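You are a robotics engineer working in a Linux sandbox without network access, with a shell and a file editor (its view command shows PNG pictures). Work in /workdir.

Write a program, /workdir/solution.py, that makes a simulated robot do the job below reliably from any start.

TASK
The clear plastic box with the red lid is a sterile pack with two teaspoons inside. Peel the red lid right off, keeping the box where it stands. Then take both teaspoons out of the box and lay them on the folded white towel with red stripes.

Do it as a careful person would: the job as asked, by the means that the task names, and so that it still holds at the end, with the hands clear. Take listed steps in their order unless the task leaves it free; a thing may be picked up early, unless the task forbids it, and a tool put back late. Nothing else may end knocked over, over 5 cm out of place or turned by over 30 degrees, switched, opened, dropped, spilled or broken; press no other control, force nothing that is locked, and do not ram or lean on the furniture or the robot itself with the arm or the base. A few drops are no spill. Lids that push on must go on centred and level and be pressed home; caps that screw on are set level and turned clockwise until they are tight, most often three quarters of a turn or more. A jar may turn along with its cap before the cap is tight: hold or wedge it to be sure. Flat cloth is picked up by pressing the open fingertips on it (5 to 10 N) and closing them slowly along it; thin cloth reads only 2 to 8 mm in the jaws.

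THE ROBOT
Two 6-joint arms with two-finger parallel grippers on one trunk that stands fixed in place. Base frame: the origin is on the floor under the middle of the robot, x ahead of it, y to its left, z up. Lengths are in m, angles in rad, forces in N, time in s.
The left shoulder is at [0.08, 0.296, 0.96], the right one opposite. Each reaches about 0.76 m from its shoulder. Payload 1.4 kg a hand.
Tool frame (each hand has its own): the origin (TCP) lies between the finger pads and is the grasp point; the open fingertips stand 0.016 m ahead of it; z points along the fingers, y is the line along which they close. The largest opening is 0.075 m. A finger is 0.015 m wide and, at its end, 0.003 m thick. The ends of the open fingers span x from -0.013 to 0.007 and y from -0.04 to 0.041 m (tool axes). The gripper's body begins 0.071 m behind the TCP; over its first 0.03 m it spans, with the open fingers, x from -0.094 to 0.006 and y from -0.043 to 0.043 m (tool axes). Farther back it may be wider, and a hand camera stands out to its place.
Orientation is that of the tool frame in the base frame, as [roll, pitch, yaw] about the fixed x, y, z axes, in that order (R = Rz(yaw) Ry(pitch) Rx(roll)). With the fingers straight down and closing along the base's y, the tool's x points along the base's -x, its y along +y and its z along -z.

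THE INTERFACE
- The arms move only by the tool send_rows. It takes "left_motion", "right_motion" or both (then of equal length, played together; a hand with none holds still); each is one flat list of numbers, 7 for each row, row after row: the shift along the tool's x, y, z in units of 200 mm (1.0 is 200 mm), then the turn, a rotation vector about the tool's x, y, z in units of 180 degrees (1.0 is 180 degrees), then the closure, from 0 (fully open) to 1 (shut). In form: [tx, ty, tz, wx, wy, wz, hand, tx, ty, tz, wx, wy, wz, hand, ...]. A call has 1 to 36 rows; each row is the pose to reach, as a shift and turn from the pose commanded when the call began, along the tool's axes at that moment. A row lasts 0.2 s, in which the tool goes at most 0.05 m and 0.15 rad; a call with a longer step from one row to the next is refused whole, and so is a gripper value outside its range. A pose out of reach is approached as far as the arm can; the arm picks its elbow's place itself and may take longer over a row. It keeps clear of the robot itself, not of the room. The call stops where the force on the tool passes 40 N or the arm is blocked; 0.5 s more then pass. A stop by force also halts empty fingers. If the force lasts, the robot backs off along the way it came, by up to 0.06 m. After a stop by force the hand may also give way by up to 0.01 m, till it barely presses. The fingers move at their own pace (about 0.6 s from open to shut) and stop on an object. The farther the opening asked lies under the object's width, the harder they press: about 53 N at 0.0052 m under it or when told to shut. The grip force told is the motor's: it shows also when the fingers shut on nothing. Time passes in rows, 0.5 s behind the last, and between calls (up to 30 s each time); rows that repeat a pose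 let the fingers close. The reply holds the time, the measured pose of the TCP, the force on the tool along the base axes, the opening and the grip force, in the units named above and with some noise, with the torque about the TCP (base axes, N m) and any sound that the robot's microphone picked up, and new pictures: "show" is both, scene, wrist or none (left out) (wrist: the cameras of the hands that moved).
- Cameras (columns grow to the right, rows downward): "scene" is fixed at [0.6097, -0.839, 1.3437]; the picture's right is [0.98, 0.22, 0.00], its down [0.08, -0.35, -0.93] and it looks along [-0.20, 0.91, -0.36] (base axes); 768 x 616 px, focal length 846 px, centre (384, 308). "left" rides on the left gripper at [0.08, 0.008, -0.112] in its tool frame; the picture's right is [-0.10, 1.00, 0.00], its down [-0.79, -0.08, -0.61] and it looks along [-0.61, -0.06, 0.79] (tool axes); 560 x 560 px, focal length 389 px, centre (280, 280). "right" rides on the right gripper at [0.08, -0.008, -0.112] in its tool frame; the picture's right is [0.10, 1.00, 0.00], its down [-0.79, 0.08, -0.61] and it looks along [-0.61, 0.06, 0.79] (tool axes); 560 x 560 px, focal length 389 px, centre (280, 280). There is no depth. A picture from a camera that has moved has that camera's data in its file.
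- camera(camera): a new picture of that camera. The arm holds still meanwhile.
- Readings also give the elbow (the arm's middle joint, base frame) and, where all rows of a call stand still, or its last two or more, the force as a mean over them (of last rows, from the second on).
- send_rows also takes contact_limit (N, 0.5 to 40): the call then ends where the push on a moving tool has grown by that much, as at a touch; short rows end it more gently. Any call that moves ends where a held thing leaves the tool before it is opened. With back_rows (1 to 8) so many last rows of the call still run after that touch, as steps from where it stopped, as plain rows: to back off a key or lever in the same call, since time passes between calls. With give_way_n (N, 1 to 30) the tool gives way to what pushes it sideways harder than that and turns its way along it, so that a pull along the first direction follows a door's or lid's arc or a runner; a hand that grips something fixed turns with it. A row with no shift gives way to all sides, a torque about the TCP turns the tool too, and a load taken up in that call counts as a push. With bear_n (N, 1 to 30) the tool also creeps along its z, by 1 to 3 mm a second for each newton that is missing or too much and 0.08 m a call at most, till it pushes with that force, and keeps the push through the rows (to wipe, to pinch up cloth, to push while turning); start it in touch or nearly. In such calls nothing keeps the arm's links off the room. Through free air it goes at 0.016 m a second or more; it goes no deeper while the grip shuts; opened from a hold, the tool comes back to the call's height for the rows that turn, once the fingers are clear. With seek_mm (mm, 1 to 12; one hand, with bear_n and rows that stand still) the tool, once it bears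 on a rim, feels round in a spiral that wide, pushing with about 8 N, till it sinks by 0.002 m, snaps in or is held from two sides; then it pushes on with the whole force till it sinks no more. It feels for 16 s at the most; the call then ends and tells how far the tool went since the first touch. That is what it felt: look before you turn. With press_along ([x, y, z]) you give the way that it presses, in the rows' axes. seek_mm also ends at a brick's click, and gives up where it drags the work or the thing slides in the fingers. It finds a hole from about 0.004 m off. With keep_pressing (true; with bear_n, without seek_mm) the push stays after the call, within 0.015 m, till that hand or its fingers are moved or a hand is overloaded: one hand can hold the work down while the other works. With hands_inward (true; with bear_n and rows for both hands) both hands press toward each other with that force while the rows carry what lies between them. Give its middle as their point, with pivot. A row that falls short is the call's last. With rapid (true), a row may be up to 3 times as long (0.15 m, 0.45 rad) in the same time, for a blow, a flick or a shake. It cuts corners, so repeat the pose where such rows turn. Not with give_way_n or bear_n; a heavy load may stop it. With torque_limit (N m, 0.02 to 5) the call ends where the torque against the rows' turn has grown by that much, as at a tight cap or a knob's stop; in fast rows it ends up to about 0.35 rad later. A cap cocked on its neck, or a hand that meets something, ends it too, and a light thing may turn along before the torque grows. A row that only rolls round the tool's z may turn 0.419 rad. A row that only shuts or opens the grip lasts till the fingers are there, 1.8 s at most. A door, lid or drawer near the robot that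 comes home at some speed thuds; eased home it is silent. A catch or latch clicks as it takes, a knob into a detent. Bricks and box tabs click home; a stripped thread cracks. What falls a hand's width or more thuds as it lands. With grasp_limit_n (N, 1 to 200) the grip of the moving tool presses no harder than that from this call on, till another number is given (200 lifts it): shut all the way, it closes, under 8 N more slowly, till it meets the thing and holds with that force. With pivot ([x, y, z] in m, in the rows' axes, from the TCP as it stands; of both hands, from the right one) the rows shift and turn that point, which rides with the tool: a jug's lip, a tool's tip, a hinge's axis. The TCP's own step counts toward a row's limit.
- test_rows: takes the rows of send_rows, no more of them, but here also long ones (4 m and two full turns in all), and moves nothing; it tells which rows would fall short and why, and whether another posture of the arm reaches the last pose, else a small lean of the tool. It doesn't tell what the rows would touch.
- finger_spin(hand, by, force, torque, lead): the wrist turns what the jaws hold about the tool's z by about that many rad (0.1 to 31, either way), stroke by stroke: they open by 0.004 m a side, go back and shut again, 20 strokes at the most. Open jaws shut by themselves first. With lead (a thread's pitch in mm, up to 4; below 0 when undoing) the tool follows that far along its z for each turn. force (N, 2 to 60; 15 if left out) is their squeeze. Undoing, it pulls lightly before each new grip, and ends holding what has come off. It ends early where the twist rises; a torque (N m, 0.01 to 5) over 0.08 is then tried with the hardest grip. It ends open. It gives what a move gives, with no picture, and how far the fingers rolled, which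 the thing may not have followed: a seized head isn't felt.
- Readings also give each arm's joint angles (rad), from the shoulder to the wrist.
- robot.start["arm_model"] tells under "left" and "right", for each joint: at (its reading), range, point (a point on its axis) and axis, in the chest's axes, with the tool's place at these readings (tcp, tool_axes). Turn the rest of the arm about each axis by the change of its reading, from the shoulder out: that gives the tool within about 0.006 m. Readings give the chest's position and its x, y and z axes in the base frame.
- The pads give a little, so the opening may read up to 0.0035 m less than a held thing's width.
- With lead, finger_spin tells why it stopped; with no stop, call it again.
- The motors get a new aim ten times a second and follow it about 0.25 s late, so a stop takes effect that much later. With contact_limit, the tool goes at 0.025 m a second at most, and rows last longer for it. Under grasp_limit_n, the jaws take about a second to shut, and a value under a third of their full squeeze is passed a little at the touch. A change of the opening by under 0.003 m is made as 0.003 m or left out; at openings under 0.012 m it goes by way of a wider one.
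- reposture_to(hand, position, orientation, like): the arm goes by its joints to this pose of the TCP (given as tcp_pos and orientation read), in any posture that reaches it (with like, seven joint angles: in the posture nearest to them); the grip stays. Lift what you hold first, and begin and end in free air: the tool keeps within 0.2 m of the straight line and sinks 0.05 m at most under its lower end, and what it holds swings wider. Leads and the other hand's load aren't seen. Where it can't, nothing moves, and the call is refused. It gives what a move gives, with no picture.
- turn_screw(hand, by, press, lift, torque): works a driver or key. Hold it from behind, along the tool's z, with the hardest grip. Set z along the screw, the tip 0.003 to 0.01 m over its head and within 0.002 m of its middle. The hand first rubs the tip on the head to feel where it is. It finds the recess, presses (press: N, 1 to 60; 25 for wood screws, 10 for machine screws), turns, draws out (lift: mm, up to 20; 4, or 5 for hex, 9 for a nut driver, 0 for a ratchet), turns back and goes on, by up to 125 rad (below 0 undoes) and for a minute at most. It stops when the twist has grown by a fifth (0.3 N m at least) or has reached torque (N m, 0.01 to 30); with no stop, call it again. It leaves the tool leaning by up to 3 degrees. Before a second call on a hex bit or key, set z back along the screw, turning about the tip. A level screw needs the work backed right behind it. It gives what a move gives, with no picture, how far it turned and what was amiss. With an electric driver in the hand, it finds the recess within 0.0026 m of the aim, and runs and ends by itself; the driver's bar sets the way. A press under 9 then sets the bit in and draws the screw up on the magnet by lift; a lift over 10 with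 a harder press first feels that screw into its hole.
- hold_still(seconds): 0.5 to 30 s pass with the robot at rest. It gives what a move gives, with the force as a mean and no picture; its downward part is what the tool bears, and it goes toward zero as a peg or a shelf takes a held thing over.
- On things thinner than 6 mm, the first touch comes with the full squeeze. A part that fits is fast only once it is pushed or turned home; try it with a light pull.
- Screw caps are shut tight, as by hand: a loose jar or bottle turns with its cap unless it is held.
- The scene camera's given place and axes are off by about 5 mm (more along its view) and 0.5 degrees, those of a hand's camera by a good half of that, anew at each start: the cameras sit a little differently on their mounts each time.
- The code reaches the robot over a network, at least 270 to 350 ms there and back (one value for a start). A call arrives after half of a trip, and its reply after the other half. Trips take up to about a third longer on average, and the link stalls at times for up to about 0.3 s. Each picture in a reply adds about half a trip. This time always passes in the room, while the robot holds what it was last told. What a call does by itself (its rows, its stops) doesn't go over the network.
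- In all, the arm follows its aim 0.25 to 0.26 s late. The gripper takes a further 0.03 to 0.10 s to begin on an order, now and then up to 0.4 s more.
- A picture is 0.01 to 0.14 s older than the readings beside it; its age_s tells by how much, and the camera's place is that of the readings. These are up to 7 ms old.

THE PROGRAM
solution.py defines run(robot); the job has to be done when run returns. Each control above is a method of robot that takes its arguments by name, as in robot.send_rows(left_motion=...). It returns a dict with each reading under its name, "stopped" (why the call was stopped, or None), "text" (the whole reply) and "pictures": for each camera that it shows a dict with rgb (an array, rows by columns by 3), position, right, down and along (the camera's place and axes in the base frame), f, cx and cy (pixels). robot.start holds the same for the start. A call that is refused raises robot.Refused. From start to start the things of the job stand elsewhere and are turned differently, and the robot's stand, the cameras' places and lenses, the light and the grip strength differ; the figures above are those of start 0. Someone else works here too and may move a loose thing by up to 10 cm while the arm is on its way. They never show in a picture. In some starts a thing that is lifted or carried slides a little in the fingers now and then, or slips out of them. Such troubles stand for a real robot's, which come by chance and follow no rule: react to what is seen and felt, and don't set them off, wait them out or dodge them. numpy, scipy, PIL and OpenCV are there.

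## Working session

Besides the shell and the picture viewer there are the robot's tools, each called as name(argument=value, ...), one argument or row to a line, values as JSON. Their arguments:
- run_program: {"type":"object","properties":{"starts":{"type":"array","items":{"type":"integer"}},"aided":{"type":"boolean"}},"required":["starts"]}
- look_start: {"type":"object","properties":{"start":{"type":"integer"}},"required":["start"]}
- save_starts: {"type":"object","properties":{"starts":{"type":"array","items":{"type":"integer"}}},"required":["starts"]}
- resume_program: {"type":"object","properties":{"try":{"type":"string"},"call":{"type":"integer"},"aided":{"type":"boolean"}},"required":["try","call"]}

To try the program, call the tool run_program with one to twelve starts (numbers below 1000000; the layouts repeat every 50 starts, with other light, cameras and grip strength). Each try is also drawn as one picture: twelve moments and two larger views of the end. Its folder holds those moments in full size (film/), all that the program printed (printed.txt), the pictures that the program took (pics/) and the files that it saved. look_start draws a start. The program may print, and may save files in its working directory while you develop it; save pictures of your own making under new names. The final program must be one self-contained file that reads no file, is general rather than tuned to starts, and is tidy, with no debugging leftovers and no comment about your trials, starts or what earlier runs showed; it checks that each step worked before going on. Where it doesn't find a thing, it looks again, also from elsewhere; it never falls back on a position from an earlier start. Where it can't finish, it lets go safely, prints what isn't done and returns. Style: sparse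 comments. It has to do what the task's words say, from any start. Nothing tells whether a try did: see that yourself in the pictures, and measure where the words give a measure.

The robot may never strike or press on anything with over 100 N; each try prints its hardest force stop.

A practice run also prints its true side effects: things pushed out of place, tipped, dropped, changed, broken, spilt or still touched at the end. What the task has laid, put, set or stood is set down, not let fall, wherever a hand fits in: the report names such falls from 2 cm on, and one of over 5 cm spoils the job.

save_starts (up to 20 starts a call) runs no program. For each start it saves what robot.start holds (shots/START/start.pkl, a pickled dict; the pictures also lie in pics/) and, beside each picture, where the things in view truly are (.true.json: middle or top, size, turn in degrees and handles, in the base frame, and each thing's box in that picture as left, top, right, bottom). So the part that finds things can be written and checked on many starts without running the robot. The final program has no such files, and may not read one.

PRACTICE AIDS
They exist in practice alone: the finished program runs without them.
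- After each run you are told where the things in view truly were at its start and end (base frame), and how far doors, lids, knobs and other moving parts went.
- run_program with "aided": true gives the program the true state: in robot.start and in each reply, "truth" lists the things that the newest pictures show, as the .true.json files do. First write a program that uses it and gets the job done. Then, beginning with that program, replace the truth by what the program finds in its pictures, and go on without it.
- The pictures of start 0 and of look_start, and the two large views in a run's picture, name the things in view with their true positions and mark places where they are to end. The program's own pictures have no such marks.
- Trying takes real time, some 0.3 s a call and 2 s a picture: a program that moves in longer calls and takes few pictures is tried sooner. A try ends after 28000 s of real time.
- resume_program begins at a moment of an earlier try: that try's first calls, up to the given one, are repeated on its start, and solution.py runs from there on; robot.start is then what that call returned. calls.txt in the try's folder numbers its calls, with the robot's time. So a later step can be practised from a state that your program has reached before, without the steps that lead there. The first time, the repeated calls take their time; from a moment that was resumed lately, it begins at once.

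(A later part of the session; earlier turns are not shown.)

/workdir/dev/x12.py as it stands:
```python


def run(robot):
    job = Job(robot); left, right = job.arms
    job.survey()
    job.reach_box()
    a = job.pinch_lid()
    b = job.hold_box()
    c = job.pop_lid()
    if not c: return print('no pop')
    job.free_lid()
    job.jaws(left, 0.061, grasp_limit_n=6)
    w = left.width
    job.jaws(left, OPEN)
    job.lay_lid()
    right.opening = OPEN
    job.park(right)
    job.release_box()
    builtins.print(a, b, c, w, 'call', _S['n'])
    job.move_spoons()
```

```bash
cd /workdir && wc -l src/*.py dev/x12.py dev/dbg.py && cat src/d_arm.py
```

```text
   78 src/a_geo.py
  227 src/b_vis.py
  120 src/c_spoon.py
  243 src/d_arm.py
  179 src/e_job.py
  176 src/f_spoons.py
   20 dev/x12.py
  105 dev/dbg.py
 1148 total


# The arms

PLAY = np.array([0.004, 0.009, 0.009, 0.007, 0.007, 0.006])
STIFFNESS = np.array([80.0, 80.0, 80.0, 10.0, 10.0, 10.0])


class Belief:
    """A Kalman estimate of the box's place, the scene camera's error and the errors of both arms."""
    BOX, SCENE = slice(0, 3), slice(3, 9)
    ARMS = {'left': slice(9, 24), 'right': slice(24, 39)}

    def __init__(self):
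        arm = [0.007] * 3 + [0.05] * 3 + [0.012] * 3 + [0.004] * 3 + [0.006] * 3
        self.mean = np.zeros(39)
        self.cov = np.diag(np.square([0.1, 0.1, 0.5] + [0.006] * 3 + [0.008] * 3 + arm * 2))

    def loosen_box(self, distance, angle):
        self.cov[self.BOX, self.BOX] += np.diag(np.square([distance, distance, angle]))

    def update(self, misfit, noise, gate):
        """Take in a measurement, given as a function that should be zero, unless it is too unlikely."""
        x = self.mean
        for _ in range(3):
            r = misfit(x)
            H = np.column_stack([(misfit(x + d) - r) * 1e6 for d in np.eye(len(x)) * 1e-6])
            weight = np.linalg.inv(H @ self.cov @ H.T + noise)
            surprise, gain = r + H @ (self.mean - x), self.cov @ H.T @ weight
            x = self.mean - gain @ surprise
        self.chi = surprise @ weight @ surprise
        if self.chi > gate:
            return False
        self.mean, self.cov = x, self.cov - gain @ H @ self.cov
        return True


class Arm:
    """Kinematics in joint readings; the poses that go in and out are true ones."""

    def __init__(self, name, start, belief):
        model, chest = start['arm_model'][name], np.array(start['chest position'])
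        self.name, self.belief, self.side = name, belief, 1 if name == 'left' else -1
        self.used = [i for i, axis in enumerate(model['axis']) if any(axis)]
        self.axes = np.array([unit(model['axis'][i]) for i in self.used])
        self.points = np.array(model['point'])[self.used] + chest
        self.zero = np.array(model['at'])[self.used]
        self.low, self.high = (np.array(model['range'])[self.used] + [0.02, -0.02]).T
        self.low[2] = max(self.low[2], 0.25)
        self.tool = pose(model['tcp'] + chest, Rotation.from_matrix(np.array(model['tool_axes']).T).as_matrix())
        self.mount = pose([0.08, self.side * 0.0079, -0.1113],
                          frame([-0.6091, -self.side * 0.0598, 0.7908], [-self.side * 0.0975, 0.9952, 0.0]))
        self.read(start)
        self.home, self.aim, self.opening = self.q, self.q, OPEN

    def chain(self, q):
        T, axes, points = np.eye(4), [], []
        for axis, point, angle in zip(self.axes, self.points, q - self.zero):
            axes.append(T[:3, :3] @ axis)
            points.append(carry(T, point))
            R = spin(axis * angle)
            T = T @ pose(point - R @ point, R)
        T = T @ self.tool
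        return T, np.hstack([np.cross(axes, T[:3, 3] - np.array(points)), axes]).T

    def solve(self, T, q, low=-np.inf, high=np.inf, turn=0.2):
        weight = np.array([1, 1, 1, turn, turn, turn])
        for _ in range(30):
            now, J = self.chain(q)
            e, J = twist(now, T) * weight, J * weight[:, None]
            for _ in range(2):
                step = np.linalg.solve(J.T @ J + 2e-5 * np.eye(6), J.T @ e)
                J = J * ~((q <= low) & (step < 0) | (q >= high) & (step > 0))
            q, before = np.clip(q + np.clip(step, -0.3, 0.3), low, high), q
            if np.abs(q - before).max() < 1e-4:
                break
        return q, np.linalg.norm(e)

    def read(self, reply):
        value = {key[len(self.name) + 1:]: v for key, v in reply.items() if key.startswith(self.name)}
        T = pose(value['tcp_pos'], Rotation.from_euler('xyz', value['orientation']).as_matrix())
        self.q = self.solve(T, np.array(value['joint angles'])[self.used])[0]
        self.width, self.force = value['width'], np.array(value['wrist_force'])

    def errors(self, x=None):
        return np.split((self.belief.mean if x is None else x)[Belief.ARMS[self.name]], [6, 9])

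    def at(self, q=None, x=None):
        offset, shift, _ = self.errors(x)
        return pose(shift) @ self.chain((self.q if q is None else q) + offset)[0]

    def camera_mount(self, x=None):
        return self.mount @ motion(self.errors(x)[2])

    def joints_for(self, T, near, leaning=False):
        """Joint readings for a true pose, or None where it is out of reach; leaning gives up the exact turn."""
        offset, shift, _ = self.errors()
        for turn, within in ((0.2, 0.003), (0.03, 0.015))[:1 + leaning]:
            q, miss = self.solve(pose(-shift) @ T, near + offset, self.low + offset, self.high + offset, turn)
            if miss < within:
                return q - offset
        return None

    def reaches(self, T):
        return any(self.joints_for(T, near) is not None for near in (self.q, self.home))

    def bearing(self, xy):
        """The direction of a point from the shoulder, in degrees."""
        return np.degrees(np.arctan2(*(xy - self.points[0, :2])[::-1]))

    def plan(self, goals, step=0.035):
        """Joint aims along straight lines through the goals; each joint is led by its dead band."""
        q, before, aims = self.q, self.at(), []
        lead = np.clip(self.aim - q, -PLAY, PLAY)
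        for T in goals:
            d = twist(before, T)
            n = int(max(np.linalg.norm(d[:3]) / step, np.linalg.norm(d[3:]) / 0.11)) + 1
            for part in np.arange(1, n + 1) / n:
                ahead = self.joints_for(pose(before[:3, 3] + d[:3] * part, spin(d[3:] * part) @ before[:3, :3]), q, True)
                if ahead is None:
                    raise Trouble(f'a pose is out of reach of the {self.name} arm')
                lead, q = np.clip(lead + 8 * (ahead - q), -PLAY, PLAY), ahead
                aims.append(q + lead)
            before = T
        return aims + aims[-1:]

    def loaded(self, q, force, point):
        """The aim with which the soft joints, standing at q, exert a force through a point."""
        J = self.chain(q + self.errors()[0])[1]
        return q + J.T @ np.r_[force, np.cross(point - self.at(q)[:3, 3], force)] / STIFFNESS

    def divided(self, aims):
        steps, before = [], self.aim
        for aim in aims:
            d = twist(self.chain(before)[0], self.chain(aim)[0])
            n = int(max(np.linalg.norm(d[:3]) / 0.045, np.linalg.norm(d[3:]) / 0.135)) + 1
            steps += list(np.linspace(before, aim, n + 1)[1:])
            before = aim
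        return steps

    def rows(self, aims):
        base, rows = np.linalg.inv(self.chain(self.aim)[0]), []
        for aim in aims:
            d = twist(np.eye(4), base @ self.chain(aim)[0])
            rows += [*d[:3] / 0.2, *d[3:] / np.pi, np.clip(1 - self.opening / OPEN, 0, 1)]
        return [float(v) for v in rows]


class Rig:
    """Moves the arms and keeps the belief up to date."""

    def __init__(self, robot):
        self.robot, self.reply, self.belief, self.popped = robot, robot.start, Belief(), False
        self.left, self.right = self.arms = [Arm(name, robot.start, self.belief) for name in ('left', 'right')]

    def take(self, reply):
        self.reply = reply
        self.popped |= 'pop' in str(reply.get('heard'))
        for arm in self.arms:
            arm.read(reply)

    def send(self, plans, **options):
        """Play the arms' joint aims together; tells whether they ran to the end."""
        plans = {arm: arm.divided(aims) for arm, aims in plans.items()}
        count = max(map(len, plans.values()))
        for first in range(0, count, 36):
            parts = {arm: (aims + aims[-1:] * count)[first:min(first + 36, count)] for arm, aims in plans.items()}
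            self.take(self.robot.send_rows(**{f'{arm.name}_motion': arm.rows(part) for arm, part in parts.items()},
                                           **options))
            if self.reply['stopped']:
                for arm in self.arms:
                    arm.aim = arm.q
                return False
            for arm, part in parts.items():
                arm.aim = part[-1]
        return True

    def move(self, arm, *goals, step=0.035):
        """A move through free air; tells whether it got there."""
        done = self.send({arm: arm.plan(goals, step)})
        if np.linalg.norm(arm.force) < 12:
            arm.aim = arm.q + np.clip(arm.aim - arm.q, -1.7 * PLAY, 1.7 * PLAY)
        return done and np.linalg.norm(twist(arm.at(), goals[-1])[:3]) < 0.015

    def settle(self, arm, T, within=0.001):
        """Work off what friction has left of the way to T."""
        for _ in range(4):
            q = arm.joints_for(T, arm.q)
            if q is None or np.linalg.norm(twist(arm.at(), T)[:3]) < within or np.linalg.norm(arm.force) > 12:
                break
            rest, lead = q - arm.q, np.clip(arm.aim - arm.q, -1.5 * PLAY, 1.5 * PLAY)
            push = np.sign(rest) * np.maximum(lead * np.sign(rest), 0.7 * PLAY)
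            self.send({arm: [q + np.where(np.abs(rest) < 0.0007, 0.5 * lead, push)] * 2})

    def jaws(self, arm, opening, **options):
        arm.opening = opening
        return self.send({arm: [arm.aim] * 2}, **options)

    def picture(self, name):
        return self.robot.camera(camera=name)['pictures'][name]

    def camera(self, name, pic, x=None):
        x = self.belief.mean if x is None else x
        if name == 'scene':
            return pose(pic['position'], frame(pic['along'], pic['right'])) @ motion(x[Belief.SCENE])
        arm = self.left if name == 'left' else self.right
        return arm.at(x=x) @ arm.camera_mount(x)

    def box(self, x=None):
        return place(*(self.belief.mean if x is None else x)[Belief.BOX])

    def see_fingertips(self, arm, pic):
        """Learn from the open fingertips how the camera sits on the hand; tells whether both were seen."""
        seen = 0
        for point, shift in fingertip_shifts(pic, arm.side):
            pixel = project(pic, arm.mount, point)[0] + shift
            seen += self.belief.update(lambda x: project(pic, arm.camera_mount(x), point)[0] - pixel, np.eye(2), 16)
        return seen == 2

    def see_lid(self, name, pic):
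        """Learn from the outline of the lid on its box; tells whether it was seen."""
        C = self.camera(name, pic)
        share, seen, cov = fit_lid(pic, aim_at_lid(pic, np.linalg.inv(self.box()) @ C))
        spotted = spot_lid(pic, C) if share < 0.75 else None
        if spotted is not None:
            fits = [fit_lid(pic, aim_at_lid(pic, np.linalg.inv(place(*spotted[:2, 3], yaw)) @ C))
                    for yaw in (yaw_of(spotted), 0.0)]
            share, seen, cov = max([(share, seen, cov)] + [f for f in fits if f[0] > 0.75], key=lambda f: f[0])
        self.share = share
        if share < 0.45:
            return False

        def misfit(x):
            D = seen @ np.linalg.inv(self.camera(name, pic, x)) @ self.box(x)
            return twist(LID_MIDDLE, D @ LID_MIDDLE)

        noise = cov + np.diag(np.square([0.001] * 3 + [0.005] * 3))
        if self.belief.update(misfit, noise, 30):
            return True
        if share < 0.75:
            return False
        self.belief.loosen_box(0.3, 0.5)
        return self.belief.update(misfit, noise, 60)
```

```bash
cd /workdir && cat src/e_job.py
```

```text
# The job

NECK = 0.006
HAND = np.array([(x, side * y, z) for side in (1, -1) for x, y, z in (
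    (0.007, 0.013, 0.016), (0.005, 0.022, -0.015), (0.0, 0.036, -0.05), (0.006, 0.043, -0.075), (0.05, 0.02, -0.085),
    (0.1, 0.022, -0.1), (0.1, 0.022, -0.13))])


class Job(Rig):
    def __init__(self, robot):
        super().__init__(robot)
        self.towel, self.lid, self.laid, self.lost_at = None, None, [], None
        self.ground = TopView((0.55, -0.2), (0.3, 0.6), COUNTER, 0.005)
        self.bare = np.zeros(self.ground.xy.shape[:2], bool)

    def first_reachable(self, arm, poses):
        for T in poses:
            if arm.reaches(T):
                return T
        raise Trouble(f'the {arm.name} arm cannot reach')

    def look_from(self, arm, base, point, yaw, dip, roll=0.0):
        self.move(arm, self.first_reachable(arm, (base @ pose(point, facing(yaw, dip - less, roll))
                                                  for less in range(0, 30, 4))))
        return self.picture(arm.name)

    def see_counter(self, name, pic):
        self.bare |= bare_counter(self.ground, pic, self.camera(name, pic))

    def see_towel(self, name, pic):
        score, towel = spot_towel(pic, self.camera(name, pic))
        self.score = score
        if score > 0.25:
            self.towel = towel
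        return score > 0.25

    def survey(self):
        left, right = self.arms
        self.belief.mean[:2] = 0.5, 0.1
        self.see_lid('scene', self.robot.start['pictures']['scene'])
        y = self.box()[1, 3]
        self.send({arm: arm.plan([backed(arm.at(), up=0.06), pose(arm.at()[:3, 3] + [0, 0, 0.13], facing(0, 74)), pose((0.35, y + side, z), facing(0, 68))])
                   for arm, side, z in ((left, 0.19, 1.04), (right, -0.3, 1.08))})
        for arm in self.arms:
            self.see_fingertips(arm, self.picture(arm.name))
        self.see_lid('right', self.look_from(right, self.box(), (-0.12, -0.12, 0.16), 42, 48))
        for side in (-0.25, -0.45):
            pic = self.look_from(right, pose(self.box()[:3, 3]), (-0.13, side, 0.19), 0, 66)
            self.see_counter('right', pic)
            if side == -0.25:
                self.see_towel('right', pic)
        self.see_lid('right', self.look_from(right, self.box(), (-0.07, -0.13, 0.12), 75, 25, 90))
        self.see_lid('right', self.look_from(right, self.box(), (-0.055, -0.11, 0.085), 80, 15, 90))
        self.see_lid('left', self.look_from(left, self.box(), (-0.13, 0.03, 0.15), -15, 55))
        self.see_lid('left', self.look_from(left, self.box(), (-0.12, 0.035, 0.115), -20, 25))

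    def hold_pose(self, dip, depth, up=0.0):
        """The box is wider than the jaws, so they take its near end aslant: by one long wall and the far bevel."""
        ahead = facing(-20, 0)[:, 2]
        return self.box() @ tips_at([-0.049, 0.0055, 0.005 + up] + depth * ahead, facing(-20, dip))

    def reach_box(self):
        left = self.left
        self.dip = next((d for d in range(4, 20) if all(left.joints_for(self.hold_pose(d, back), left.q) is not None
                                                        for back in (-0.01, 0))), 20)
        self.move(left, self.hold_pose(self.dip + 6, -0.045, 0.04))
        self.move(left, self.hold_pose(self.dip + 4, -0.035, 0.008), step=0.012)
        self.move(left, self.hold_pose(self.dip, -0.01, 0.001), step=0.006)
        self.move(left, self.hold_pose(self.dip, -0.002), step=0.003)

    def pinch_lid(self):
        right = self.right
        self.see_lid('right', self.picture('right'))
        grip = tips_at([-0.045, -0.043, 0.058], facing(80, 15, 90))
        right.opening = 0.045
        self.move(right, self.box() @ backed(grip, 0.03, 0.002))
        self.see_lid('right', self.picture('right'))
        self.move(right, self.box() @ grip, step=0.006)
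        self.settle(right, self.box() @ grip, 0.002)
        self.jaws(right, 0.0, grasp_limit_n=200)
        self.lid_in_hand = np.linalg.inv(right.at()) @ self.box() @ pose([0, 0, LID_LOW])
        return 0.012 < right.width < 0.021

    def hold_box(self):
        """Close gently: a hard grip alone would squeeze the box out of the jaws."""
        left, depth = self.left, -0.002
        for _ in range(4):
            self.jaws(left, 0.062, grasp_limit_n=6)
            if left.width > 0.0665:
                return True
            depth += min((0.0695 - left.width) / 0.8, 0.006)
            self.jaws(left, OPEN)
            self.move(left, self.hold_pose(self.dip, depth), step=0.003)
        return False

    def pop_lid(self):
        """The right hand draws the box into the left one's jaws, which then can grip harder, and pulls the lid up."""
        left, right = self.arms
        axes, point = self.box()[:3, :3], carry(self.box(), [-0.06, -0.028, 0.008])
        hold, pinch, rest = left.q, right.q, {arm: arm.aim for arm in self.arms}

        def load(draw, pull):
            force = axes @ [-draw, 0, pull]
            aims = {right: right.loaded(pinch, force, point), left: left.loaded(hold, -force, point)}
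            if np.abs(aims[left] - hold).max() > 0.18:
                del aims[left]
            return self.send({arm: list(np.linspace(arm.aim, aim, 3)[1:]) for arm, aim in aims.items()})

        if load(3, 0) and load(7, 0):
            self.jaws(left, left.width - 0.007, grasp_limit_n=20)
            for pull in range(2, 12):
                self.pull = pull
                if self.popped or left.width < left.opening + 0.002 or not load(7, pull):
                    break
        self.send({arm: list(np.linspace(arm.aim, aim, 4)[1:]) for arm, aim in rest.items()})
        self.jaws(left, OPEN)
        return self.popped

    def free_lid(self):
        """The lower fingertip lies under the box's rim; with the lid's far side up first, the box rolls off it."""
        right, T, axes = self.right, self.right.at(), self.box()[:3, :3]

        def way(tilt, out, up):
            return tips_at(carry(T, [0, 0, TIP]) + axes @ [0, -out, up], spin(axes[:, 0] * np.radians(tilt)) @ T[:3, :3])

        self.move(right, way(6, 0, 0), way(12, 0, 0), step=0.003)
        self.move(right, way(19.5, 0.0075, 0.03), step=0.002)
        self.move(right, way(10, 0.008, 0.04), step=0.006)

    def lid_spot(self):
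        """The nearest patch of bare counter on which the right hand can lay the lid."""
        right, xy = self.right, self.ground.xy
        free = self.bare.copy()
        for T, shape, margin in ((self.towel, TOWEL, 0.012), (self.box(), LID, 0.05)):
            free &= outside(T, shape, xy) > margin
        room = cv2.distanceTransform(free.astype(np.uint8), cv2.DIST_L2, 5) * self.ground.cell
        n = int(0.135 / self.ground.cell)
        X, Y = np.meshgrid(*[np.arange(-n, n + 1) * self.ground.cell] * 2)
        options = []
        for yaw in np.radians(np.arange(-110, 1, 10)):
            x, y = np.cos(yaw) * X + np.sin(yaw) * Y, np.cos(yaw) * Y - np.sin(yaw) * X
            shape = (rounded(x, y, *LID) < 0) | (rounded(x + 0.028, y + 0.075, 0.04, 0.035, 0.01) < 0)
            gap = cv2.erode(room, shape.astype(np.uint8), borderValue=0)[::2, ::2]
            for p, g in zip(xy[::2, ::2][gap > 0.005], gap[gap > 0.005]):
                options.append((np.linalg.norm(p - self.box()[:2, 3]) - 10 * min(g, 0.03), *p, yaw))
        for _, x, y, yaw in sorted(options)[:1500:3]:
            spot = place(x, y, yaw)
            if all(right.joints_for(T, right.q) is not None for T in self.lid_way(spot)):
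                return spot
        raise Trouble('no free place for the lid')

    def lid_way(self, spot):
        """Poses of the hand: over the spot, with the lid's far edge down, with the fingers down, and drawn out."""
        level = spot @ np.linalg.inv(self.lid_in_hand)
        tips, ahead = carry(level, [0, 0, TIP]), unit(level[:3, 2] * [1, 1, 0])
        R = spin(np.cross([0, 0, 1], ahead) * np.radians(14)) @ level[:3, :3]
        return [backed(level, up=0.055)] + [tips_at(tips + [0, 0, up] - back * ahead, R)
                                            for up, back in ((0.022, 0), (0.005, 0), (0.009, 0.016), (0.07, 0.035))]

    def lay_lid(self):
        right = self.right
        self.lid = self.lid_spot()
        over, edge, down, out, clear = self.lid_way(self.lid)
        aside = pose(self.box()[:3, 1] * -0.085) @ right.at()
        self.move(right, aside, over, step=0.025)
        self.move(right, edge, step=0.008)
        self.jaws(right, 0.0, grasp_limit_n=5)
        self.move(right, down, step=0.004)
        self.jaws(right, 0.026, grasp_limit_n=200)
        self.move(right, out, step=0.006)
        self.move(right, clear)

    def release_box(self):
        left = self.left
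        self.jaws(left, OPEN)
        self.move(left, self.hold_pose(self.dip + 4, -0.035, 0.008), step=0.008)
        self.move(left, self.hold_pose(self.dip + 6, -0.045, 0.04), self.box() @ pose((-0.12, 0.03, 0.13), facing(-15, 35)))
```

```bash
cd /workdir && cat src/f_spoons.py dev/x12.py
```

```text
    # The spoons

    def floor(self, xy):
        z = np.full(len(xy), COUNTER)
        for T, shape, height in ((self.box(), BOX, BOX_FLOOR), (self.towel, TOWEL, TOWEL_TOP),
                                 (self.lid, LID, LID_TOP - LID_TABS)):
            z[outside(T, shape, xy) < 0] = COUNTER + height
        return z

    def park(self, arm):
        T = pose((0.33, arm.side * 0.38, 1.07), facing(-arm.side * 30, 60))
        if np.linalg.norm(twist(arm.at(), T)[:3]) > 0.05:
            self.move(arm, backed(arm.at(), up=max(1.04 - arm.at()[2, 3], 0)), T)

    def look_at(self, arm, xy, turn=0):
        """A picture with this point of the counter above the fingertips, from as steep as the arm can."""
        self.park(self.arms[arm is self.left])
        ray = arm.mount[:3, :3] @ unit([0, -0.4, 1])
        views = (pose([*xy, COUNTER]) @ pose([0, 0, 0], facing(arm.bearing(xy) + turn, dip))
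                 @ pose(-0.3 * ray - arm.mount[:3, 3]) for dip in range(72, 28, -4))
        self.move(arm, backed(arm.at(), up=max(1.0 - arm.at()[2, 3], 0)), self.first_reachable(arm, views))
        return self.picture(arm.name)

    def spoons_in(self, arm, pic, xy, half):
        found = SpoonFinder(pic, self.camera(arm.name, pic), self.floor).search(xy, half)
        self.found = found
        return [spot for score, spot in found if score > 0.43]

    def is_laid(self, spot):
        return any(same_spoon(spot, other) for other in self.laid)

    def loose_spoon(self):
        """The place of a spoon that is not yet laid on the towel; looks farther round till one is seen."""
        box, towel = self.box()[:2, 3], self.towel[:2, 3]
        points = [box, towel, (box + towel) / 2] if self.lost_at is None else [self.lost_at, (box + towel) / 2, box, towel]
        for arm, turn, back in ((self.left, 10, 0), (self.right, 0, 0), (self.left, -25, 0.07), (self.right, 25, 0.07)):
            for xy in points:
                try:
                    pic = self.look_at(arm, xy - [back, 0], turn)
                except Trouble:
                    continue
                spots = [spot for spot in self.spoons_in(arm, pic, xy, 0.16) if not self.is_laid(spot)]
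                if spots:
                    self.follow_box(spots)
                    return min(spots[:2], key=lambda spot: spot[1])
        raise Trouble('a teaspoon is not to be seen')

    def follow_box(self, spots):
        """Two spoons side by side tell where their box stands."""
        if len(spots) > 1 and not self.laid and self.lost_at is None:
            shift, turn = spots[0][:2] - spots[1][:2], wrapped(spots[0][2] - spots[1][2])
            if np.linalg.norm(shift) < 0.035 and abs(turn) < 0.2:
                self.belief.mean[Belief.BOX] = *(spots[1][:2] + shift / 2), wrapped(spots[1][2] + turn / 2)

    def hand_room(self, T):
        """How far the low parts of the hand and its camera stay from the box."""
        points = carry(T, HAND)
        above = points[:, 2] - COUNTER - BOX_TOP
        return np.maximum(outside(self.box(), BOX, points[:, :2]), above).min()

    def grip_pose(self, spot, flip, dip, lean=0.0):
        """The hand astride a spoon's neck, with its fingertips on the floor."""
        z = self.floor(spoon_line(spot, [NECK]))[0] - COUNTER + 0.0055
        return place(*spot) @ tips_at([NECK, 0, z], spin([np.radians(lean), 0, 0]) @ facing(flip, dip))

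    def choose_grip(self, spot):
        """The hand that takes a spoon best, from which end, and how it dips and leans."""
        box, options = self.box(), []
        inside = outside(box, BOX, spot[:2]) < 0
        aside = np.cross(place(*spot)[:3, 0], np.r_[spot[:2] - box[:2, 3], 0])[2]
        for arm, flip, dip, lean in product(self.arms, (0, 180), range(54, 28, -4),
                                            [np.clip(600 * aside, -12, 12)] if inside else [0, -12, 12]):
            T = self.grip_pose(spot, flip, dip, lean)
            room = 0.01 if inside else min(self.hand_room(T), 0.01)
            options.append((dip + 10 * arm.side + 3000 * room - abs(lean) / 2, T, arm, flip, dip, lean))
        for _, T, *choice in sorted(options, key=lambda option: -option[0]):
            if choice[0].reaches(T):
                return choice
        raise Trouble('a teaspoon lies out of reach')

    def take_spoon(self, spot):
        """Returns the hand that holds the spoon and how, or None."""
        arm, flip, dip, lean = self.choose_grip(spot)
        self.park(self.arms[arm is self.left])
        arm.opening = 0.018
        T = self.grip_pose(spot, flip, dip, lean)
        over = COUNTER + BOX_TOP + 0.04 - T[2, 3]
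        self.move(arm, backed(pose(-0.065 * unit(T[:3, 2] * [1, 1, 0])) @ T, up=over + 0.01))
        pic = self.picture(arm.name)
        score, seen = SpoonFinder(pic, self.camera(arm.name, pic), self.floor).fit(bowl_of(spot), spot[2], 12)
        self.refit = score, seen - spot
        if score < 0.3:
            return None
        if outside(self.box(), BOX, spot[:2]) < 0:
            self.belief.mean[:2] += seen[:2] - spot[:2]
        T = self.grip_pose(seen, flip, dip, lean)
        self.move(arm, backed(T, up=over), backed(T, up=0.03), step=0.015)
        self.move(arm, T, step=0.006)
        self.jaws(arm, 0.0, grasp_limit_n=20)
        if 0.001 < arm.width < 0.012:
            return arm, flip, dip
        self.jaws(arm, 0.018)
        self.move(arm, backed(T, up=over), step=0.012)
        return None

    def choose_bed(self, arm, flip, steepest):
        """The place on the towel for the spoon in this hand, and the hand's pose there."""
        middle, options = self.towel[:2, 3], []
        for turn, side in product(range(-70, 71, 10), (-0.019, 0.019, -0.036, 0.036)):
            yaw = np.radians(arm.bearing(middle) + turn + flip)
            spot = np.r_[middle + side * np.array([-np.sin(yaw), np.cos(yaw)]), yaw]
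            line = spoon_line(spot, np.linspace(-0.07, 0.07, 15))
            gap = min([spoon_gap(line, other) for other in self.laid] + [0.034])
            room = min(self.hand_room(self.grip_pose(spot, flip, steepest - 8)), 0.01)
            overhang = max(outside(self.towel, TOWEL, line).max(), -0.008)
            options.append((3 * gap + 2 * room - overhang - abs(turn) / 4000 - abs(side + 0.002) / 4, spot))
        for _, spot in sorted(options, key=lambda option: -option[0]):
            for dip in range(steepest, 26, -2):
                if arm.reaches(self.grip_pose(spot, flip, dip)):
                    return spot, self.grip_pose(spot, flip, dip)
        raise Trouble('the towel is out of reach')

    def carry_spoon(self, arm, *goals, step):
        """Tells whether the spoon is still in the hand."""
        self.move(arm, *goals, step=step)
        if arm.width < 0.001:
            self.lost_at = arm.at()[:2, 3]
        return arm.width >= 0.001

    def lay_spoon(self, arm, flip, dip):
        """Carries the spoon low to the towel and sets it down; tells whether it stayed in the hand till then."""
        box, start = self.box(), arm.at()
        _, T = self.choose_bed(arm, flip, dip)
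        low = backed(pose(-0.045 * unit(T[:3, 2] * [1, 1, 0])) @ T, up=0.042)
        way = [backed(start, up=max(low[2, 3] - start[2, 3], 0.02))]
        if min(self.hand_room(pose((low - start)[:3, 3] * [k, k, 0]) @ way[0]) for k in np.linspace(0, 1, 9)) < 0.005 \
                or outside(box, BOX, start[:2, 3]) < 0:
            way = [backed(start, up=COUNTER + BOX_TOP + 0.036 - start[2, 3])]
            aside = (low - start)[:3, 3] @ box[:3, 1]
            way.append(pose(box[:3, 1] * np.clip(aside, -0.085, 0.085)) @ way[0])
        if not (self.carry_spoon(arm, way[0], step=0.01) and self.carry_spoon(arm, *way[1:], low, step=0.025)):
            return False
        self.see_towel(arm.name, self.picture(arm.name))
        spot, T = self.choose_bed(arm, flip, dip)
        if not (self.carry_spoon(arm, backed(T, up=0.025), step=0.015) and self.carry_spoon(arm, T, step=0.005)):
            return False
        self.jaws(arm, 0.018)
        self.move(arm, backed(T, 0.01, 0.025), step=0.01)
        self.laid.append(spot)
        return True

    def check_towel(self):
        """Keep as laid those spoons that are seen where they were put, with both ends on the towel."""
        waiting, self.laid = self.laid, []
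        for arm, turn in ((self.left, 0), (self.right, 0), (self.right, -30)):
            pic = self.look_at(arm, self.towel[:2, 3], turn)
            self.see_towel(arm.name, pic)
            for spot in self.spoons_in(arm, pic, self.towel[:2, 3], 0.12):
                rest = [other for other in waiting if not same_spoon(spot, other)]
                if len(rest) < len(waiting) and outside(self.towel, TOWEL, spoon_line(spot, [-0.055, BOWL_AT])).max() < 0:
                    waiting = rest
                    self.laid.append(spot)
            if not waiting:
                return
        self.lost_at = self.towel[:2, 3]

    def move_spoons(self):
        for _ in range(8):
            held = self.take_spoon(self.loose_spoon())
            if held and self.lay_spoon(*held):
                self.lost_at = None
                self.check_towel()
            if len(self.laid) == 2:
                return
        raise Trouble('the teaspoons keep getting away')


def run(robot):
    job = Job(robot); left, right = job.arms
    job.survey()
    job.reach_box()
    a = job.pinch_lid()
    b = job.hold_box()
    c = job.pop_lid()
    if not c: return print('no pop')
    job.free_lid()
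    job.jaws(left, 0.061, grasp_limit_n=6)
    w = left.width
    job.jaws(left, OPEN)
    job.lay_lid()
    right.opening = OPEN
    job.park(right)
    job.release_box()
    builtins.print(a, b, c, w, 'call', _S['n'])
    job.move_spoons()
```

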